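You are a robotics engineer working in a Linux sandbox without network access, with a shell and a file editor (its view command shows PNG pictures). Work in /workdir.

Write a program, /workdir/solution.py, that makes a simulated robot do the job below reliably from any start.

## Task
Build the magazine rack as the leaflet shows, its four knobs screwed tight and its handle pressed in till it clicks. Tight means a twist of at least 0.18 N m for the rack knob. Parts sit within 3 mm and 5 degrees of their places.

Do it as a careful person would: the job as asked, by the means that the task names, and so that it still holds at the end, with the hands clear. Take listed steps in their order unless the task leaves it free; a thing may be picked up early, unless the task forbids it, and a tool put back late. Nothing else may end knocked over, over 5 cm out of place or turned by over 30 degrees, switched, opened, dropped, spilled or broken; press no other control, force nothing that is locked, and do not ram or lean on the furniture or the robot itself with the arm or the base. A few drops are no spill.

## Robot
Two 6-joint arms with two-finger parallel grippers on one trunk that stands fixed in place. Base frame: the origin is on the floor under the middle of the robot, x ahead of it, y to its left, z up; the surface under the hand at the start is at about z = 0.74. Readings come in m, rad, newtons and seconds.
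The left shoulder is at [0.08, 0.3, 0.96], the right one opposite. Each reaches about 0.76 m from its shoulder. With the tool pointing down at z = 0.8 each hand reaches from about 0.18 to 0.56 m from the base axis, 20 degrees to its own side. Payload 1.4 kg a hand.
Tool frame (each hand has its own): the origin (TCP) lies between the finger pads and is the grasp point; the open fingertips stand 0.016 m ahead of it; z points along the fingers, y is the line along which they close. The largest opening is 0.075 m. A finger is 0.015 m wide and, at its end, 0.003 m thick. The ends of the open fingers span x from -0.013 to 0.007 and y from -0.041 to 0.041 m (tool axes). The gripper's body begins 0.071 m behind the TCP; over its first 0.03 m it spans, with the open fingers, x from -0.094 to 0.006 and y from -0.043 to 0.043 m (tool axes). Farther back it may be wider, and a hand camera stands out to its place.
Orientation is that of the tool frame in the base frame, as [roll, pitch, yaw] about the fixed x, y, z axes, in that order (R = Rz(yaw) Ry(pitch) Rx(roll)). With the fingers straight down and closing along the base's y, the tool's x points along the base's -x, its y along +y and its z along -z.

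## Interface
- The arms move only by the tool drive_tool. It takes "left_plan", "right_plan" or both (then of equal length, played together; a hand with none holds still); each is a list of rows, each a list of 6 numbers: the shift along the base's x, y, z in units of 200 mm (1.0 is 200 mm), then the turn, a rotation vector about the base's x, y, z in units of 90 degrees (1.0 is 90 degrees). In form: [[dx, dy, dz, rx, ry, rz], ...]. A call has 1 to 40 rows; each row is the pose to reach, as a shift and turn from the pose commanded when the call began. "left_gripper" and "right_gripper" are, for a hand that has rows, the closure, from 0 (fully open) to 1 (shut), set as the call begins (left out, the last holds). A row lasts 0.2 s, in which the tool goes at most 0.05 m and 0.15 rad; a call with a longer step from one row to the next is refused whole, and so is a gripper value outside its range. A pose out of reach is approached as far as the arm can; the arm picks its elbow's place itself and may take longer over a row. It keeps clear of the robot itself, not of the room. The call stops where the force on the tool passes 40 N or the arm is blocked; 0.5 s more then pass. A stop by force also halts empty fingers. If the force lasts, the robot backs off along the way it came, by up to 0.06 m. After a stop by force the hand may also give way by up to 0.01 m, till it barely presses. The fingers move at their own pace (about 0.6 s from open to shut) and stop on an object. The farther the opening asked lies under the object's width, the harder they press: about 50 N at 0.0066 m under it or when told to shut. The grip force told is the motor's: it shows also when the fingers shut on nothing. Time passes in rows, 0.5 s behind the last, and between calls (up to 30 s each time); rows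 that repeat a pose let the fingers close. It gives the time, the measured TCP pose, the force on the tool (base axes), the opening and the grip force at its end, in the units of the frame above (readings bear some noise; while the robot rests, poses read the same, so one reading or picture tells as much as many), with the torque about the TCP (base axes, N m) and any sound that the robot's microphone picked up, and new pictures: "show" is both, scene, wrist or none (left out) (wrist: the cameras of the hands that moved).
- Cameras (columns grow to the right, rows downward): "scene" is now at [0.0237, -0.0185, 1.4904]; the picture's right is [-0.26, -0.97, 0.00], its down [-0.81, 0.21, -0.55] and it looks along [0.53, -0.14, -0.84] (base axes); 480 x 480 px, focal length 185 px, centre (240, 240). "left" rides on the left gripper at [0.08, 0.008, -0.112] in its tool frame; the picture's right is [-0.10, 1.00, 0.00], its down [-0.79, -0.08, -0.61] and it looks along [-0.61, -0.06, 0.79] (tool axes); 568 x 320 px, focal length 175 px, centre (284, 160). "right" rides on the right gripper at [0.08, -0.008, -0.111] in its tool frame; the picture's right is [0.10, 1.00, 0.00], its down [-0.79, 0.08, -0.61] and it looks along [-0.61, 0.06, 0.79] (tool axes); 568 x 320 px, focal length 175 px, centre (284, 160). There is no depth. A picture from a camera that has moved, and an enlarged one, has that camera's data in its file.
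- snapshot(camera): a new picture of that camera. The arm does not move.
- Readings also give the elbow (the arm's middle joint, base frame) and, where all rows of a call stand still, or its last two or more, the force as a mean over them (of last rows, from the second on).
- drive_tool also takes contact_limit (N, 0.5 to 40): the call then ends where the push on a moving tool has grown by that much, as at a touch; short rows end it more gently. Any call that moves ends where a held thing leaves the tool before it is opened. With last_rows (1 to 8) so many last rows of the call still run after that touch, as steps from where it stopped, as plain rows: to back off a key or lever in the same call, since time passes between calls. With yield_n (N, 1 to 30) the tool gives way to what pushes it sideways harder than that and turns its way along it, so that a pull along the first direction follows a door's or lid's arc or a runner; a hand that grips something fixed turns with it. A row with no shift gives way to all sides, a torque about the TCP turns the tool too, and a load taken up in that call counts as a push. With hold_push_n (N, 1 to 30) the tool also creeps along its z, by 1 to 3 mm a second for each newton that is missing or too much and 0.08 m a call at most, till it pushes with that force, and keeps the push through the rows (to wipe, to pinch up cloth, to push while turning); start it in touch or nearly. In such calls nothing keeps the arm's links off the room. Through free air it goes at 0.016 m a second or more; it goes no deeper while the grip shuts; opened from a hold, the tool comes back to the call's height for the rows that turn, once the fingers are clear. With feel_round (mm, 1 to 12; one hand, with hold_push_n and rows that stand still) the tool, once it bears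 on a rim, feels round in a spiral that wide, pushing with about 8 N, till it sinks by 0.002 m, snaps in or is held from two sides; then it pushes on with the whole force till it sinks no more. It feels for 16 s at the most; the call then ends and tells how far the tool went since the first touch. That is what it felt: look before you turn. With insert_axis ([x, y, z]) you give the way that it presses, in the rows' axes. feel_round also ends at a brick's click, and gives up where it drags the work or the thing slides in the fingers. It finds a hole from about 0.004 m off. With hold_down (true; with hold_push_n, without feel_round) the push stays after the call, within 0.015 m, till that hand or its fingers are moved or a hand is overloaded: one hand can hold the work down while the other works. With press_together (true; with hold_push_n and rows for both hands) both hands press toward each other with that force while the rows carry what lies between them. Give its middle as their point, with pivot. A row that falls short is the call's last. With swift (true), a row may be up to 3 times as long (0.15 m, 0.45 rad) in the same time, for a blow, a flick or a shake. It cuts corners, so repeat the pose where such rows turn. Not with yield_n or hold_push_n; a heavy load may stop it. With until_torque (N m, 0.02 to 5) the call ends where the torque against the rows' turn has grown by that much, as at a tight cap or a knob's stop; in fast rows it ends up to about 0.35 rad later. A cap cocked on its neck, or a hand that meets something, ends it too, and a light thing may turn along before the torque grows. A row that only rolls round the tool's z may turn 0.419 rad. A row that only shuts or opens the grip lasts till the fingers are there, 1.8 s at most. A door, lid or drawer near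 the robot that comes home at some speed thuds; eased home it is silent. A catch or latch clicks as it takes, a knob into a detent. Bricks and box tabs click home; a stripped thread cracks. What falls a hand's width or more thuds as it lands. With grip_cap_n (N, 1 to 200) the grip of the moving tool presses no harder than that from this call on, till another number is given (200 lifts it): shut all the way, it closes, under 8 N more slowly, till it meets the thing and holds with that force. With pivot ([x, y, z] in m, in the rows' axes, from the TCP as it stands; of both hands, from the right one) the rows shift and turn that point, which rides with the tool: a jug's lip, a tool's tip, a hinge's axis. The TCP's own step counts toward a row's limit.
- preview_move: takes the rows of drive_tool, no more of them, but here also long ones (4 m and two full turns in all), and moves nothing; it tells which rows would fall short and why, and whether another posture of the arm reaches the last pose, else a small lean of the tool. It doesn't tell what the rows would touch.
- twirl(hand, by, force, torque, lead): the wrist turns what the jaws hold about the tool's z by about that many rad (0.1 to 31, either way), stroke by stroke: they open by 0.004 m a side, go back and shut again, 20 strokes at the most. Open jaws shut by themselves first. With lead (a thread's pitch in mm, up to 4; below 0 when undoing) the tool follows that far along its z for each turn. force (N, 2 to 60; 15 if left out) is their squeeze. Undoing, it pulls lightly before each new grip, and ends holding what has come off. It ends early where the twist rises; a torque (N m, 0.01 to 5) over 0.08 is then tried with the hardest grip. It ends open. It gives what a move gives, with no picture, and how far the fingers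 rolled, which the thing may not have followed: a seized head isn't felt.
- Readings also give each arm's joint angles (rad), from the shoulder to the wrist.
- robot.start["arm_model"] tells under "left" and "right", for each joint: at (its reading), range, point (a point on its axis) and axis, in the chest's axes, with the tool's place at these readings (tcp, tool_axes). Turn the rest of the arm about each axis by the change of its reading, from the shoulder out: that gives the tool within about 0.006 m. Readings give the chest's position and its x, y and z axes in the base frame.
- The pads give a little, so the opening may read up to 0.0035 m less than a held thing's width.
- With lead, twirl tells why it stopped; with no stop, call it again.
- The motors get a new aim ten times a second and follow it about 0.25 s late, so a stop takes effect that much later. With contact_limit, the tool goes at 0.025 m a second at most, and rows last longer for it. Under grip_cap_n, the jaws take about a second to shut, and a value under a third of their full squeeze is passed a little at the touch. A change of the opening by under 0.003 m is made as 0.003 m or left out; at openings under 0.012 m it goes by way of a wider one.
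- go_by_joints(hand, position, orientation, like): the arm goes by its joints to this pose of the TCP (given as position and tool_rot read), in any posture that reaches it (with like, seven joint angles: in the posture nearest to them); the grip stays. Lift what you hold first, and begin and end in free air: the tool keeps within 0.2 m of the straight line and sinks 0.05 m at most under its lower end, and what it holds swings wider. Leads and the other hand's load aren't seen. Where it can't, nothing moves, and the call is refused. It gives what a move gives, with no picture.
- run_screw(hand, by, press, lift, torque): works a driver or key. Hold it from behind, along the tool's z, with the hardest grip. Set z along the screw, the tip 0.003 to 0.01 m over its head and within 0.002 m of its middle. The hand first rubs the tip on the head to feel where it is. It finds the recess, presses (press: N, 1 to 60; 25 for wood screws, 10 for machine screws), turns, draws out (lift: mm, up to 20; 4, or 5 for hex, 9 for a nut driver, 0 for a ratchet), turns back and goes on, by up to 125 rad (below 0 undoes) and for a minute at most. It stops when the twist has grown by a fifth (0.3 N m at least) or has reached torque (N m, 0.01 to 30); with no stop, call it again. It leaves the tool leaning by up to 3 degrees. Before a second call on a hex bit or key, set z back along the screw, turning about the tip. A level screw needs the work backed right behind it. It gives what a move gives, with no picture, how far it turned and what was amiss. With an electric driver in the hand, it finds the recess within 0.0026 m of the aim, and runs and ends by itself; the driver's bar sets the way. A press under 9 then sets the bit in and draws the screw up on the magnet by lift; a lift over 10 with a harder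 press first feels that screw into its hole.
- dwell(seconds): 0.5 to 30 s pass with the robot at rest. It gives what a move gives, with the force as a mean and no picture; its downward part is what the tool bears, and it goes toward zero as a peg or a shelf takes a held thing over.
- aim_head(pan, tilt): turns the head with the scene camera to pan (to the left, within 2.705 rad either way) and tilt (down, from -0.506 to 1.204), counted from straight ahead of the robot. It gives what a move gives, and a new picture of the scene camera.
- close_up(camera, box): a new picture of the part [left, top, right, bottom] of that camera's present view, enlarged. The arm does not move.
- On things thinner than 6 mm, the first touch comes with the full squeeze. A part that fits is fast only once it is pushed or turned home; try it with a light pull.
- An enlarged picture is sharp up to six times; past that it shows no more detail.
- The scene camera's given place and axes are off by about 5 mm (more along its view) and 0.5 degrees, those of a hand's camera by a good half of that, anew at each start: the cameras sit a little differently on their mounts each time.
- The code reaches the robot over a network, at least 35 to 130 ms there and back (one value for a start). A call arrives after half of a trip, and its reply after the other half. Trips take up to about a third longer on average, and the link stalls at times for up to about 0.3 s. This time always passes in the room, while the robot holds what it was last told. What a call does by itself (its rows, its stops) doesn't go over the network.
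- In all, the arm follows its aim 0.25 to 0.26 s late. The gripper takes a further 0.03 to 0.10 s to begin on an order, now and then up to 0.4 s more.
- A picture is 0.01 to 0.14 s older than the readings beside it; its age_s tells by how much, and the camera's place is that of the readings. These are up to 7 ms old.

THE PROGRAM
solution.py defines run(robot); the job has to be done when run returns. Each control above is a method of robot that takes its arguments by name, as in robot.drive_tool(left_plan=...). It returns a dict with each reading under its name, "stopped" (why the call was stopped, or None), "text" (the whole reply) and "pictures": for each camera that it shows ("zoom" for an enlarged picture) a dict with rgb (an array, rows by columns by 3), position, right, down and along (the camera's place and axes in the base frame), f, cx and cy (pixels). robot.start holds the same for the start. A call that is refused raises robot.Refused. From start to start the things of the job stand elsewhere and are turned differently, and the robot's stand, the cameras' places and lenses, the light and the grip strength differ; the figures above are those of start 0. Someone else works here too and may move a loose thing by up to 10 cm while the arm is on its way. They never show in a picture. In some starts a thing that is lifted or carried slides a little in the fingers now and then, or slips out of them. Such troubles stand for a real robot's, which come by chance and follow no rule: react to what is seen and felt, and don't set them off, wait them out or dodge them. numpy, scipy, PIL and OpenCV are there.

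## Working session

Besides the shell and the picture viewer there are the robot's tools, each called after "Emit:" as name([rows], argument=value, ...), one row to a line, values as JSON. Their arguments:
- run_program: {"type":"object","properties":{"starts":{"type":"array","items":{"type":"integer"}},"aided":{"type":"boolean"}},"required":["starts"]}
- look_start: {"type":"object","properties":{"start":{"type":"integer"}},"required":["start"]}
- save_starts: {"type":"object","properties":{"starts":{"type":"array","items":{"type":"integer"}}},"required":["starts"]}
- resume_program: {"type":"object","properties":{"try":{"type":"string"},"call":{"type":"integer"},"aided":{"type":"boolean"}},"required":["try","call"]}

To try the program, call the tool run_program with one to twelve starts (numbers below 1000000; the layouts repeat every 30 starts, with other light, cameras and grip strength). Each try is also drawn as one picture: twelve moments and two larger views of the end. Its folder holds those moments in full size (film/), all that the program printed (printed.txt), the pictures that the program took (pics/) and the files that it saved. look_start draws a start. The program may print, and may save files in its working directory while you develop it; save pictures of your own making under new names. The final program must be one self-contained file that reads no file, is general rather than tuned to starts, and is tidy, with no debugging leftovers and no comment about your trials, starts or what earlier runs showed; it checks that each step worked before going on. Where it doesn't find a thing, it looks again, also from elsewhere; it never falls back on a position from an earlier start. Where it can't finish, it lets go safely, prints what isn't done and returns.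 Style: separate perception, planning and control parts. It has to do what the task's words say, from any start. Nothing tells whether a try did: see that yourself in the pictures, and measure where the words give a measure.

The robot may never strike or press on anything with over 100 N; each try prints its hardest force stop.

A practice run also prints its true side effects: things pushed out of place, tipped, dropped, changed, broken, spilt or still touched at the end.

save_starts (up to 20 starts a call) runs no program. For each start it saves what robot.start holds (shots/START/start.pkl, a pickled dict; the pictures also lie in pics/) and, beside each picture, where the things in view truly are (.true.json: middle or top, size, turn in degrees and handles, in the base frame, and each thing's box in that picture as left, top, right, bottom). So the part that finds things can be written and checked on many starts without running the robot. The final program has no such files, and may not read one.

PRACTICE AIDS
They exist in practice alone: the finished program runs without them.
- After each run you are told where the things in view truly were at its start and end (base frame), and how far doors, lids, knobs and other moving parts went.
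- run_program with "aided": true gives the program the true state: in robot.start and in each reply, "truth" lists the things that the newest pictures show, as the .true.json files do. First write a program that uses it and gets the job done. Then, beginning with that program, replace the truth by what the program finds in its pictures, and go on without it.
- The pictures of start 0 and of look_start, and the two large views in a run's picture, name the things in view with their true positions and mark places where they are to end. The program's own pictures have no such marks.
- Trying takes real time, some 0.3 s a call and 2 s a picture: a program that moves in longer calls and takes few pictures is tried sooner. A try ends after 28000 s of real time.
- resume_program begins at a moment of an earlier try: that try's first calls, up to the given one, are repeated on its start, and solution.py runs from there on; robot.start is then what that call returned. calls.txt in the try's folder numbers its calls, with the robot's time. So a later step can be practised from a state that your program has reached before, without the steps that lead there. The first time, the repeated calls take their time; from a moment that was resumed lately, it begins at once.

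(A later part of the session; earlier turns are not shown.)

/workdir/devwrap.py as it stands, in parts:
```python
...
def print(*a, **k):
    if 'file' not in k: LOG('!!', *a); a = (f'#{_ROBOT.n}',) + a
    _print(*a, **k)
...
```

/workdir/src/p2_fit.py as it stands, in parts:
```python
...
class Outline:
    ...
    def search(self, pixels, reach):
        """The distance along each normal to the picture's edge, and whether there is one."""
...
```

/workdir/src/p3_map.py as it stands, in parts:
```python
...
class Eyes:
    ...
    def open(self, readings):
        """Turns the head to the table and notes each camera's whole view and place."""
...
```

```bash
cd /workdir && cat src/p6_job.py
```

```text
# =============================================================================
# JOB
# =============================================================================

# Where to aim, in units of a part's play, as one try after another fails to go in.
AIMS = [(0, 0)] * 3 + [(1, 0), (-1, 0), (0, 1), (0, -1)]


class Builder:
    ATTEMPTS, MOST_STEPS = 6, 60
    # Twists as read. The least has the 0.18 N m asked for, the wrist's friction and the reading's scatter in it.
    TWIST_LEAST, TWIST_WANTED = 0.33, 0.43

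    def __init__(self, robot):
        self.world = World({side: Hand(side, (0.06, y, 0.96)) for side, y in (("left", 0.3), ("right", -0.3))})
        self.hands = list(self.world.hands.values())
        self.eyes = Eyes(robot, self.world)
        self.arms = Arms(robot, self.world, self.eyes.calibrations)
        self.preparations = [("clear the view", self.wake), ("find the parts", self.get_bearings),
                             ("place the base", self.bring_base)]
        self.fastened = []
        self.checked = False

    def open_steps(self):
        """The steps that are still to do, in the leaflet's order."""
        world = self.world
        steps = self.preparations + [("set a spindle", self.set_spindle)] * len(world.free_seats(SPINDLE))
        steps += [("set a rail", self.set_rail, seat) for seat in world.free_seats(RAIL)]
        for name, step, shape in (("screw a knob tight", self.screw_knob, KNOB), ("press in the handle", self.set_handle, HANDLE)):
            steps += [(name, step, seat) for seat in SEATS[shape] if world.seated(shape, seat) not in self.fastened]
        return steps + [("check the rack", self.inspect)] * (not self.checked)

    def build(self):
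        """Works through the steps, trying each again after a fresh look if it fails."""
        failures = 0
        for _ in range(self.MOST_STEPS):
            if not self.open_steps() or failures == self.ATTEMPTS:
                break
            name, step, *arguments = self.open_steps()[0]
            try:
                if failures:
                    self.recover()
                    name, step, *arguments = self.open_steps()[0]
                step(*arguments)
            except Trouble as trouble:
                print(f"Trouble while trying to {name}: {trouble}.")
                failures += 1
            else:
                self.preparations, failures = self.preparations[1:], 0
                STEP(self, name)

    # ---- Getting ready, and getting out of trouble

    def wake(self):
        """Lifts the hands out from among the things and draws them aside."""
        arms, (left, right) = self.arms, self.hands
        self.eyes.open({hand.side: arms.reading(hand) for hand in self.hands})
        arms.open(right, 0.03)
        paths = {right: [shift(0, 0.02, 0.04) @ right.tool.pose, shift(-0.02, 0.04, 0.09) @ right.tool.pose],
                 left: [raised(left.tool.pose, 0.04), shift(-0.02, 0, 0.09) @ left.tool.pose]}
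        arms.drive(paths, SLOW)
        arms.drive({hand: [tool_pose(hand.kinematics.foot * (1, 0.9, 1) + (0.19, 0, 0.08), 0, 15 * DEG), rest_pose(hand)]
                    for hand in self.hands}, FAST)

    def get_bearings(self):
        """Finds the things, and learns from them where the cameras and the hands truly are."""
        self.eyes.survey()
        self.eyes.level_scene_camera()
        if self.world.missing:
            self.eyes.survey()
            self.eyes.level_scene_camera()
        if self.world.missing:
            raise Trouble(f"the {self.world.missing[0].name} is not to be seen")
        for hand in self.hands:
            heading = hand.kinematics.heading_to(self.world.base.place)
            place = hand.kinematics.foot + (0.29 * np.cos(heading), 0.29 * np.sin(heading), 0.05)
            self.arms.travel(hand, tool_pose(place, heading, 10 * DEG), MAX_OPENING)
            self.eyes.measure_mount(hand)
            self.eyes.look(hand)
            self.park(hand)

    def park(self, *hands):
        for hand in hands:
            if norm(hand.tool.place - rest_pose(hand)[:3, 3]) > 0.03:
                self.arms.travel(hand, rest_pose(hand))

    def make_way(self, hand, *poses):
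        """Parks a hand unless it is well to its own side of where the other one is to work."""
        if min(hand.outward * (hand.tool.place[1] - pose[1, 3]) for pose in poses) < 0.2:
            self.park(hand)

    def post(self, hand, pose):
        """Has a hand look at a pose on the base from the side."""
        middle = self.world.base.place + 0.1 * UP
        lookout = plan_lookout(self.world, hand, middle, max(0.42, hand.outward * (pose[1, 3] - middle[1]) + 0.33))
        if span(difference(hand.tool.pose, lookout)) > 0.03:
            self.arms.travel(hand, lookout)
            self.eyes.look(hand)

    def withdraw(self, hand):
        """Lets go of what is not a load, and rises."""
        if norm(hand.tool.place - rest_pose(hand)[:3, 3]) > 0.03:
            if hand.load is None and hand.opening < 0.028:
                self.arms.open(hand, hand.opening + 0.014)
            self.arms.move(hand, above(hand, hand.tool.pose, np.clip(1.08 - hand.tool.place[2], 0, 0.06)))

    def recover(self):
        for hand in self.hands:
            self.withdraw(hand)
        self.park(*[hand for hand in self.hands if hand.load is None])
        self.eyes.survey()

    # ---- Taking and placing

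    def reach_round(self, hand, body, pose, opening, rise):
        """Brings the open fingers down round a part."""
        arms, grip = self.arms, inverse(body.pose) @ pose
        arms.open(hand, opening)
        arms.travel(hand, above(hand, pose, rise))
        self.eyes.watch(hand, body)
        arms.settle(hand, above(hand, body.pose @ grip, rise), 2.5 * MM)
        arms.move(hand, raised(body.pose @ grip, 5 * MM), rests=1)
        self.eyes.watch(hand, body)
        arms.settle(hand, body.pose @ grip, 1.5 * MM)

    def fetch(self, parts, seats, stroke=0):
        """Takes and lifts one of the parts, unless one is held already; returns the hand."""
        for hand in self.hands:
            if hand.load is not None:
                return hand
        hand, part, pose = plan_fetch(self.world, parts, seats, stroke)
        handling, grip = HANDLING[part.shape], inverse(part.pose) @ pose
        self.make_way(self.world.partner(hand), part.pose, *seats)
        self.reach_round(hand, part, pose, handling.opening, handling.rise)
        self.arms.shut(hand)
        if abs(hand.opening - handling.width + MM) > 3 * MM:
            raise Trouble(f"the fingers missed the {part.name}")
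        beside = to_twist(inverse(hand.tool.pose) @ part.pose @ grip) * (1, 0, 1, 0, 1, 0)
        part.put(hand.tool.pose @ from_twist(beside) @ inverse(grip), hand.tool)
        hand.load = part
        self.arms.move(hand, raised(hand.tool.pose, handling.rise))
        return hand

    def touch_down(self, hand, spot):
        """Lowers the load till it stands at a spot, which tells how deep it lies in the fingers."""
        load = hand.load
        self.arms.travel(hand, holding(hand, spot, 0.02))
        self.eyes.look(hand)
        self.arms.feel(hand, holding(hand, spot, -7 * MM), 15)
        self.eyes.look(hand)
        LOG('   touch', TW(difference(spot, load.pose)))
        load.put(raised(load.pose, spot[2, 3] - load.place[2]), hand.tool)

    def release(self, hand, pose, parent=None):
        load, hand.load = hand.load, None
        load.put(pose, parent)
        self.arms.open(hand, HANDLING[load.shape].opening)
        return load

    def lower_in(self, hand, pose):
        """Lines the load up over its pose on the base and lowers it till it is seen to have gone in."""
        arms, base, load = self.arms, self.world.base, hand.load
        handling, seat = HANDLING[load.shape], inverse(base.pose) @ pose

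        def offsets(aim):
            self.eyes.sight(hand, base.pose @ seat)
            LOG('   offsets', 1000 * peg_offsets(load, base.pose @ aim).ravel(), round(lean_of(load.pose) / DEG, 1)); CHECK(self, [load, base])
            return peg_offsets(load, base.pose @ aim)

        self.post(self.world.partner(hand), pose)
        arms.travel(hand, holding(hand, pose, handling.depth + 0.014))
        self.eyes.sight(hand, pose, looseness=1.5)
        for aside in AIMS:
            aim = shift(*np.multiply(aside, handling.play)) @ seat
            for _ in range(3):
                arms.line_up(hand, base.pose @ aim, handling.depth + 4 * MM)
                if norm(offsets(aim)[:, :2]).max() < handling.play:
                    break
            for push in handling.pushes:
                arms.feel(hand, holding(hand, base.pose @ aim, push), 15)
                height = offsets(seat)[:, 2].max()
                if height < handling.home:
                    return base.pose @ seat
                if height > handling.depth - 2.5 * MM:
                    break
                aim = seat
            arms.move(hand, raised(hand.tool.pose, handling.depth + 8 * MM - peg_offsets(load, pose)[:, 2].min()))
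        raise Trouble(f"the {load.name} does not go in")

    def mount(self, parts, seats):
        """Fetches one of the parts and lowers it onto one of the base's seats; returns the hand and the pose."""
        hand = self.fetch(parts, [self.world.base.pose @ seat for seat in seats])
        return hand, self.lower_in(hand, plan_leave(self.world, hand, [self.world.base.pose @ seat for seat in seats]))

    def leave(self, hand, pose):
        """Lets go of a part on the base and rises clear of it."""
        part = self.release(hand, pose, self.world.base)
        self.arms.move(hand, raised(hand.tool.pose, HANDLING[part.shape].rise))
        self.eyes.look(hand, {part: freedom((0.3 * MM, 0.3 * MM, 3 * MM), (DEG, DEG, 0))},
                       [(camera, self.eyes.extent(part)) for camera in (self.eyes.scene, self.world.partner(hand).camera)])
        CHECK(self, [part, self.world.base])
        part.put(pose, self.world.base)

    # ---- Step 1: the base

    def bring_base(self):
        """Slides the base to where both hands reach it, and sets the knobs where they can be taken later."""
        world = self.world
        for _ in range(3):
            way = plan_base_way(world)
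            if span(difference(world.base.pose, way[-1])) < 0.02:
                break
            self.move_knobs([knob for knob in world.waiting(KNOB) if in_the_way(world, knob, way)], way)
            self.drag_base(way)
        if yaw_of(world.base.pose) < 0:
            world.base.put(world.base.pose @ turn(z=np.pi))
        self.move_knobs([knob for knob in world.waiting(KNOB)
                         if not handy(world, knob.pose, finished_beads(world, world.base.pose, [knob]))], [world.base.pose])

    def move_knobs(self, knobs, way):
        for knob in knobs:
            try:
                self.move_knob([knob], free_spots(self.world, knob, way))
            except NoPlan:
                continue

    def move_knob(self, knobs, spots, parent=None):
        hand = self.fetch(knobs, spots)
        spot = plan_leave(self.world, hand, spots)
        self.touch_down(hand, spot)
        knob = self.release(hand, shift(*hand.load.place), parent)
        self.arms.move(hand, raised(hand.tool.pose, HANDLING[KNOB].rise))
        self.eyes.watch(hand, knob)

    def drag_base(self, way):
        """Takes a post in each hand and draws the base along the way, as far as they reach."""
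        arms, base = self.arms, self.world.base
        grips, count = plan_drag(self.world, way)
        self.park(*self.hands)
        for hand, grip in grips.items():
            self.reach_round(hand, base, base.pose @ grip, POST_OPENING, POST_RISE)
        for hand in grips:
            arms.shut(hand, 30)
        if any(abs(hand.opening - POST_WIDTH) > 3 * MM for hand in grips):
            raise Trouble("the fingers missed a post")
        poses = [raised(pose, 4 * MM) for pose in [base.pose] + way[:count]] + [way[count - 1]]
        arms.drive({hand: [pose @ grip for pose in poses] for hand, grip in grips.items()}, SLOW, rests=1)
        base.put(min(way, key=lambda pose: sum(norm(hand.tool.place - (pose @ grip)[:3, 3]) for hand, grip in grips.items())))
        for hand in grips:
            arms.open(hand, POST_OPENING)
        arms.drive({hand: [above(hand, hand.tool.pose, POST_RISE)] for hand in grips}, SLOW)
        self.park(*self.hands)
        if not self.eyes.locate(base, 6 * MM, 2.5 * DEG):
            raise Trouble("the base did not come along")
        self.eyes.survey()

    # ---- Steps 2 and 3: the spindles and the rails

    def set_spindle(self):
        world = self.world
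        spindles = sorted(world.waiting(SPINDLE), key=lambda spindle: norm(spindle.place - world.base.place))
        self.leave(*self.mount(spindles, world.free_seats(SPINDLE)[:1]))

    def set_rail(self, seat):
        self.leave(*self.mount(self.world.waiting(RAIL), [seat]))

    # ---- Step 4: the knobs

    def screw_knob(self, seat):
        if self.world.seated(KNOB, seat) is None:
            self.start_knob(seat)
        knob = self.world.seated(KNOB, seat)
        hand, stroke = plan_strokes(self.world, knob)
        if norm(hand.tool.place - knob.place) > 0.03:
            self.withdraw(self.world.partner(hand))
            self.make_way(self.world.partner(hand), knob.pose)
            self.reach_round(hand, knob, knob.pose @ stroke[0], HANDLING[KNOB].opening, HANDLING[KNOB].rise)
        self.run_down(hand, knob, stroke)
        self.tighten(hand, knob, stroke)
        self.fastened.append(knob)
        self.arms.move(hand, above(hand, hand.tool.pose, HANDLING[KNOB].rise))

    def start_knob(self, seat):
        """Sets a knob on its stud and turns it, pressing, till the thread has taken it."""
        world, base = self.world, self.world.base
        try:
            hand = self.fetch(world.waiting(KNOB), [base.pose @ seat], FIRST_STROKE)
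        except NoPlan:
            on_rails = [base.pose @ shift(share * seat[0, 3], y, RAIL_TOP) for share in (0.5, 0.25, 0) for y in (ROW_Y, -ROW_Y)]
            self.move_knob(world.waiting(KNOB), on_rails, base)
            hand = self.fetch(world.waiting(KNOB), [base.pose @ seat], FIRST_STROKE)
        pose = plan_leave(world, hand, [base.pose @ seat], FIRST_STROKE)
        self.touch_down(hand, shift(*base.pose[:3, 0] * -0.025 * np.sign(seat[0, 3])) @ pose)
        pose = self.lower_in(hand, pose)
        self.arms.move(hand, *[holding(hand, pose @ inverse(like), 2 * MM) for like in HANDLING[KNOB].likes[:FIRST_STROKE + 1]],
                       pace=FAST, pressing=True)
        self.release(hand, raised(pose, 5.5 * MM), base)

    def swing_back(self, hand, knob, stroke):
        """Takes the open fingers back to the start of the stroke; returns how high the knob stands over the rail."""
        base = self.world.base
        poses = [knob.pose @ grip for grip in stroke]
        here = np.argmin([span(difference(hand.tool.pose, pose)) for pose in poses])
        if span(difference(hand.tool.pose, poses[here])) > 0.02:
            self.arms.move(hand, poses[here], pace=FAST)
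        self.arms.swing(hand, poses[here::-1], 0.038)
        fit = self.eyes.look(hand, {base: sliding(base, 2 * MM, 0.7 * DEG), knob: freedom((0, 0, MM))})
        if fit.share([knob]) < 0.3:
            raise Trouble("the knob is not on its stud")
        LOG('   height', round((knob.local[2, 3] - RAIL_TOP) * 1000, 1), 'centre', TW(difference(knob.pose @ stroke[0], hand.tool.pose))); CHECK(self, [knob])
        return knob.local[2, 3] - RAIL_TOP

    def run_down(self, hand, knob, stroke):
        """Spins a knob down to the rail with a light grip, which slips once it is there."""
        for _ in range(200 // len(stroke)):
            if self.swing_back(hand, knob, stroke) < 0.8 * MM:
                return
            self.arms.swing(hand, [knob.pose @ grip for grip in stroke], 0, grip_cap_n=12)
        if self.swing_back(hand, knob, stroke) > 2.5 * MM:
            raise Trouble("the knob does not run down")

    def tighten(self, hand, knob, stroke):
        """Turns a knob slowly with the full grip till the twist that is felt at rest is enough."""
        arms = self.arms
        sweep = -wrap(yaw_of(stroke[-1] @ inverse(stroke[0])))
        for _ in range(6):
            arms.shut(hand)
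            poses = [knob.pose @ turn(z=-angle) @ stroke[0] for angle in np.arange(0, sweep, 2.5 * DEG)]
            arms.drive({hand: poses}, 1.5 * SLOW, rests=3, until_torque=0.15)
            here = np.argmin([span(difference(hand.tool.pose, pose)) for pose in poses])
            peak = 0.0
            for pose in poses[here + 1:][:20]:
                arms.move(hand, pose, pace=FAST, rests=3)
                peak = max(peak, arms.twist_felt(hand))
                if peak >= self.TWIST_WANTED:
                    break
            arms.open(hand, HANDLING[KNOB].opening)
            LOG('   peak', peak)
            if peak >= self.TWIST_LEAST:
                knob.local[2, 3] = RAIL_TOP
                return
            self.swing_back(hand, knob, stroke)
        raise Trouble("the knob does not come tight")

    # ---- Step 5: the handle

    def set_handle(self, seat):
        arms = self.arms
        arms.sounds.clear()
        hand, pose = self.mount(self.world.waiting(HANDLE), [seat])
        for depth, push in ((8 * MM, 20), (14 * MM, 30), (20 * MM, 38)):
            arms.feel(hand, holding(hand, pose, -depth), push)
            if any("snap" in sound or "click" in sound for sound in arms.sounds):
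                self.fastened.append(hand.load)
                arms.move(hand, holding(hand, pose))
                self.leave(hand, pose)
                return
        raise Trouble("the handle does not click")

    def inspect(self):
        self.park(*self.hands)
        self.checked = True


def run(robot):
    Builder(robot).build()
```

```bash
cd /workdir && ls runs | tail -14 && cat lg.sh sm.sh ed.py && for s in 5 11; do d=$(ls -d runs/019*start$s 2>/dev/null || ls -d runs/019*$s); echo $d; done
```

```text
017_start5
017_start6
017_start7
018_start3
019_start10
019_start11
019_start12
019_start13
019_start14
019_start15
019_start4
019_start5
019_start8
019_start9
#!/bin/bash
# lg.sh RUN from to [width]
awk -v a="#$2 " -v b="$3" 'BEGIN{a=substr(a,2)+0} /^#[0-9]+ /{n=substr($1,2)+0} /^ *fits\//{split($1,x,"/");n=x[2]+0} n>=a&&n<=b' /workdir/runs/$1/log.txt | sed 's/  */ /g; s/\[ /[/g; s/ \]/]/g; s/\.\([] ]\)/\1/g; s/-0\([] ]\)/0\1/g'"; s/'//g" | cut -c1-${4:-200}
#!/bin/bash
# brief summary of runs
for r in "$@"; do echo -n "${r#*start}: "
grep -E "offsets|checkpoint|peak|heard|!!|REFUSED|out of reach|Error" /workdir/runs/$r/log.txt | sed -E 's/ *offsets.*/./; s/== checkpoint (\w+) (a |the |on a |in the )?(\w).* call ([0-9]+).*/\3\4/; s/^s[0-9]+$/s/; s/^(#[0-9]+).*heard: ([^|]*).*/<\1 \2>/; s/^(#[0-9]+).*out of reach.*/<reach>/; s/ *peak 0/p/; s/^!!.*/!/' | tr '\n' ' ' | sed -E 's/\. /./g; s/s /s/g; s/^v4 p[0-9]+ //'; echo; done
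def sub(path,old,new,count=1):
    path='/workdir/src/'+path if '/' not in path else path
    s=open(path).read()
    assert s.count(old)>=1 and (count==0 or s.count(old)==count),(path,s.count(old),old[:70])
    open(path,'w').write(s.replace(old,new))
def between(path,a,b,new):
    path='/workdir/src/'+path if '/' not in path else path
    s=open(path).read(); assert s.count(a)==1,(s.count(a),a); i=s.index(a); j=s.index(b,i+len(a)) if b else len(s)
    open(path,'w').write(s[:i]+new+s[j:])
runs/019_start5
runs/019_start11
```

```bash
cd /workdir && ./lg.sh 019_start11 862 885 220 | grep -v fits/ | head -40; echo; ./lg.sh 019_start10 832 850 220 | grep -v fits/
```

```text
 offsets [-0.6 -0.3 18.7 -0.5 -0.3 18.9] 0.1
 truth handle at [378 -12 882] err [-6.8 1.6 0.3] yaw 89.6/89.0 tilt 0.1/0
 truth base at [378 -11 823] err [-6.4 1 0] yaw 89.6/-91.0 tilt 0.0/0
#863 1177s {contact_limit: 15} R 3r [0.6 0.3 -10.9 0 -0.3 -0.1] p[379 -12.4 973.4] F[-0.8 -1 -1.9] T[-0.03, 0.14, 0.06] w21.1 g54 stops so far: 1, the hardest at 40 N
 offsets [0 -0.6 9.8 0.3 -0.7 9.3] 0.1
 truth handle at [379 -12 873] err [-7.2 1.5 0.1] yaw 89.5/89.0 tilt 0.1/0
 truth base at [378 -11 823] err [-6.5 0.9 0] yaw 89.6/-91.0 tilt 0.0/0
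#867 1179s {contact_limit: 15} R 3r [-0.2 0.6 -11 0.1 -0.1 0.1] p[379.2 -11.8 964.8] F[4.6 2.1 5.9] T[-0.11, 0.06, -0.04] w21.1 g54 stops so far: 1, the hardest at 40 N
 offsets [0.6 -0.3 1.6 0.7 -0.3 0.7] 0.3
 truth handle at [379 -11 865] err [-7.1 1.2 -0.4] yaw 89.6/89.0 tilt 0.3/0
 truth base at [378 -11 823] err [-6.4 1 0] yaw 89.6/-91.0 tilt 0.0/0
#871 1181s {contact_limit: 20} R 2r [0.1 -0.3 -5.5 0.6 -0.2 0] p[380.3 -10.7 963.2] F[2.2 0 10.3] T[0.0, -0.11, -0.02] w21.1 g54 stops so far: 1, the hardest at 40 N
#872 1182s {contact_limit: 30} R 2r [0 0 -6 0 0 0] p[382 -9.1 961.4] F[-0.4 -2.8 15.9] T[0.06, -0.08, 0.05] w21.1 g54 stops so far: 1, the hardest at 40 N
#873 1183s {contact_limit: 38} R 2r [0 0 -6 0 0 0] p[384.8 -8.3 959.9] F[-2.8 -6.7 20.2] T[0.32, -0.01, 0.13] w21.1 g54 stops so far: 1, the hardest at 40 N
!! Trouble while trying to press in the handle: the handle does not click.
#874 1185s L 5r [-0.5 2.1 54.8 0 -4.9 0.3] p[539.4 285.2 1077.4] F[-5.2 -0.6 -3.7] T[0.0, -0.06, -0.01] w42.5 g0 stops so far: 1, the hardest at 40 N
#875 1187s R 7r [5.9 3.3 76.3 2 -2.3 -0.1] p[386 -9.2 1021.4] F[-4.3 -3.2 -5.3] T[0.03, -0.07, -0.01] w21.1 g54 stops so far: 1, the hardest at 40 N
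#876 1192s L 21r [-321.5 213.8 -40.8 -21.4 28.1 127.5] p[218.5 498 1037.9] F[1.4 1.6 1] T[-0.02, -0.02, -0.01] w42.5 g0 stops so far: 1, the hardest at 40 N
#879 1197s L 20r [322.2 -219.7 -15.5 16.1 -25.6 -128.1] p[537.9 278.7 1021.4] F[-5.3 -2.2 -1.8] T[0.04, 0.08, 0.01] w42.5 g0 stops so far: 1, the hardest at 40 N
#881 1199s R 3r [-6.5 -3 -28 -2.1 2.6 0.1] p[377.8 -12.6 993.7] F[0 0 0.3] T[-0.04, 0.04, -0.04] w21.1 g54 stops so far: 1, the hardest at 40 N
#885 1201s R 3r [1.7 0.6 -12.4 2.4 -4.1 -0.1] p[379 -11.9 979] F[4 2.9 0.6] T[-0.05, 0.1, -0.01] w21.1 g53 stops so far: 1, the hardest at 40 N

 offsets [-0.3 -0.1 6.5 -0.4 -0.1 6] 0.2
 truth handle at [336 25 870] err [-0.5 8.8 -0.3] yaw 89.2/89.0 tilt 0.2/0
 truth base at [336 25 823] err [-0.3 8.6 0] yaw 89.1/-91.0 tilt 0.0/0
#835 1142s {contact_limit: 15} R 3r [0.2 -0.1 -10.6 0 0 0] p[330.8 30.1 972.6] F[2 -0.4 6.1] T[-0.11, 0.06, 0.04] w21.1 g57 
 offsets [0 0.2 1.3 -0.2 0.2 0.8] 0.1
 truth handle at [336 25 865] err [-0.5 9.1 -0.4] yaw 89.2/89.0 tilt 0.1/0
 truth base at [336 25 823] err [-0.3 8.6 0] yaw 89.1/-91.0 tilt 0.0/0
#839 1144s {contact_limit: 20} R 2r [0.4 0.1 -5.9 0.4 0 -0.1] p[330.9 31.2 971] F[-1.3 -2.2 12.5] T[-0.19, 0.0, -0.06] w21.1 g57 
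#840 1145s {contact_limit: 30} R 2r [0 0 -6 0 0 0] p[329.8 30.7 969.3] F[-2.1 -6 18.8] T[-0.08, -0.09, 0.04] w21.1 g57 heard: snap
#841 1146s R 2r [0 0 14 0 0 0] p[329.9 30.3 971.7] F[-5.9 -4.9 -2.5] T[0.18, -0.16, -0.01] w21.1 g57 
#842 1147s {right_gripper: 0.4} R 1r [0 0 0 0 0 0] p[330.7 30.6 973] F[-3.3 -2.7 -1] T[0.0, 0.04, 0.03] w45.2 g0 
#843 1149s R 6r [0.4 0.4 60.7 0.1 -0.1 0] p[332.4 32.5 1035.2] F[-4.5 -2.8 -3.6] T[0.01, -0.01, 0.01] w45.2 g0 
 truth handle at [336 25 864] err [-0.3 8.6 -0.3] yaw 89.1/89.0 tilt 0.1/0
 truth base at [336 25 823] err [-0.3 8.6 0] yaw 89.1/-91.0 tilt 0.0/0
== checkpoint press in the handle call 846 t=1149
#847 1154s L 21r [-286.8 169.8 13.6 -12.4 20.5 130.1] p[209 494.5 1037.2] F[2.3 1.4 1.9] T[0.01, -0.01, -0.02] w42.5 g0 
#848 1160s R 23r [-120.6 -550.8 8.6 -2.4 19.5 -142.6] p[210.8 -518.4 1043.7] F[0.8 -2 2.7] T[0.06, -0.01, 0.04] w45.2 g0 
== checkpoint check the rack call 848 t=1160
 truth base at [336 25 823] err [-0.3 8.6 0] yaw 89.1/-91.0 tilt 0.0/0
 truth handle at [336 25 864] err [-0.3 8.6 -0.5] yaw 89.1/89.0 tilt 0.0/0
 truth rail at [394 23 887] err [-0.3 9.7 0] yaw 89.1/-91.0 tilt 0.0/0
 truth rail at [278 25 887] err [-0.3 9.5 0] yaw 89.1/89.0 tilt 0.0/0
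 truth spindle at [392 -58 818] err [0.5 9.8 0] yaw 89.1/-91.0 tilt 0.0/0
 truth spindle at [393 -4 818] err [0.3 9.8 0] yaw 134.1/-46.0 tilt 0.0/0
 truth spindle at [394 51 818] err [0.1 8.7 0] yaw 119.1/-61.0 tilt 0.0/0
 truth spindle at [396 105 818] err [-1.1 8.7 0] yaw 59.1/-121.0 tilt 0.0/0
 truth spindle at [279 53 818] err [-0.9 8.5 0] yaw 74.1/-106.0 tilt 0.0/0
 truth spindle at [277 -1 818] err [0.3 8.5 0] yaw 14.1/-166.0 tilt 0.0/0
 truth spindle at [280 107 818] err [-1.1 8.5 0] yaw -45.9/134.0 tilt 0.0/0
 truth spindle at [276 -55 818] err [0.5 8.5 0] yaw -60.9/119.0 tilt 0.0/0
 truth knob at [275 -109 908] err [0.7 8.5 0] yaw 74.1/-61.0 tilt 0.0/0
 truth knob at [281 161 908] err [-1.2 8.5 0] yaw -30.9/28.0 tilt 0.0/0
 truth knob at [391 -111 908] err [0.7 8.8 0] yaw 104.1/118.0 tilt 0.0/0
 truth knob at [397 159 908] err [-1.2 8.7 0] yaw -90.9/-176.0 tilt 0.0/0
real time {aim_head: (1, 2), drive_tool: (435, 1542), close_upscene: (126, 154), close_upleft: (59, 57), snapshotleft: (103, 105), close_upright: (50, 49), snapshotright: (74, 80), snapshotscene: (1, 1)} cpu 152 sim 1159
```

```bash
cd /workdir && cat > exp/b1.py <<'E'
import re,glob,numpy as np
np.set_printoptions(suppress=True,precision=2,linewidth=200)
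R={}
for f in glob.glob('runs/019_*/log.txt'):
    L=open(f).read().split('\n')
    for i,l in enumerate(L):
        if l.startswith('== checkpoint') and re.search('spindle|rail|handle',l):
            j=i
            while 'fits/' not in L[j]: j-=1
            m=re.search(r' (spindle|rail|handle)\[([^\]]*)\]\((\d+), (\d+)\)',L[j])
            R.setdefault(m[1],[]).append([*map(float,m[2].split()),int(m[3])/max(int(m[4]),1),int(m[4])])
for k,v in R.items():
    v=np.array(v); print(k,len(v)); print(np.percentile(v,(0,5,50,95,100),axis=0))
E
./py exp/b1.py; for s in 8 9 10 11 12 13 14 15 5; do grep -E "height|peak" runs/019_start$s/log.txt | awk '{if($1=="peak"){printf "%s %s %s %s p%s | ", a,b,c,d,$2; a=b=c=d=""} else {a=b;b=c;c=d;d=$2}}'; echo; done
```

```text
spindle 80
[[-0.2  -0.3  -2.   -0.2  -1.1   0.    0.34 55.  ]
 [-0.2  -0.2  -0.9  -0.1  -0.2   0.    0.74 58.95]
 [ 0.    0.1  -0.5   0.    0.    0.    0.93 76.  ]
 [ 0.2   0.3  -0.1   0.1   0.2   0.    0.99 92.15]
 [ 0.3   0.3   0.2   1.1   0.4   0.    1.   99.  ]]
rail 18
[[ -0.5   -0.6   -0.6   -0.6   -0.2    0.     0.73 138.  ]
 [ -0.5   -0.6   -0.52  -0.34  -0.11   0.     0.73 138.  ]
 [ -0.2   -0.15  -0.25   0.15   0.1    0.     0.89 155.5 ]
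 [  0.34   0.21   0.1    0.81   0.3    0.     0.96 161.6 ]
 [  0.6    0.3    0.1    0.9    0.3    0.     0.96 165.  ]]
handle 5
[[ -0.3   -0.1   -0.2   -0.1    0.     0.     0.72 401.  ]
 [ -0.28  -0.1   -0.14  -0.1    0.     0.     0.73 407.  ]
 [ -0.1    0.     0.2   -0.1    0.1    0.     0.8  432.  ]
 [  0.08   0.     0.68  -0.02   0.1    0.     0.84 439.4 ]
 [  0.1    0.     0.8    0.     0.1    0.     0.85 441.  ]]
1.9 1.4 0.9 0.5 p0.44 | 0.9 0.9 0.8 0.6 p0.62 | 1.7 1.5 1.2 0.8 p0.0 |    0.3 p0.12 |    0.0 p0.0 |    -0.3 p0.2 |    -0.7 p0.49 | 2.0 1.7 1.2 0.8 p0.0 |    0.3 p0.46 | 
1.9 1.3 0.9 0.5 p0.5 | 2.0 1.4 1.0 0.5 p0.45 | 1.8 1.3 0.9 0.5 p0.43 | 2.1 1.7 1.4 0.7 p0.0 |    0.0 p0.12 |    -0.4 p0.49 | 
2.0 1.6 1.2 0.6 p0.0 |    0.3 p0.0 |    -0.3 p0.47 | 1.8 1.6 1.0 0.7 p0.44 | 1.9 1.3 0.9 0.6 p0.0 |    0.2 p0.54 | 2.1 1.7 1.3 0.6 p0.43 | 
1.3 1.3 0.8 0.8 p0.46 | 2.2 1.6 1.0 0.8 p0.43 | 2.0 1.5 0.9 0.6 p0.44 | 2.1 1.6 1.1 0.7 p0.43 | 
2.1 1.8 1.3 0.8 p0.46 | 2.0 1.5 1.1 0.6 p0.48 | 1.9 1.4 1.0 0.6 p0.0 |    0.1 p0.5 | 2.3 1.8 1.4 0.7 p0.0 |    0.3 p0.0 |    -0.0 p0.0 |    -0.7 p0.43 | 
1.1 0.9 0.9 0.6 p0.46 | 2.2 1.6 1.0 0.6 p0.48 | 1.7 1.4 0.9 0.5 p0.47 | 2.1 1.6 1.0 0.5 p0.0 |    -0.0 p0.0 |    -0.4 p0.49 | 
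1.8 1.3 1.0 0.5 p0.0 |    0.4 p0.44 | 1.8 1.5 1.2 0.6 p0.45 | 1.8 1.3 0.8 0.4 p0.46 | 1.8 1.4 0.9 0.3 p0.5 | 
1.9 1.5 1.1 0.8 p0.06 | 
1.3 1.1 0.9 0.6 p0.07 |    0.3 p0.49 | 1.7 1.1 0.8 0.3 p0.49 | 1.9 1.4 1.0 0.5 p0.0 |    0.0 p0.48 | 1.2 1.0 0.9 0.7 p0.45 | 
```

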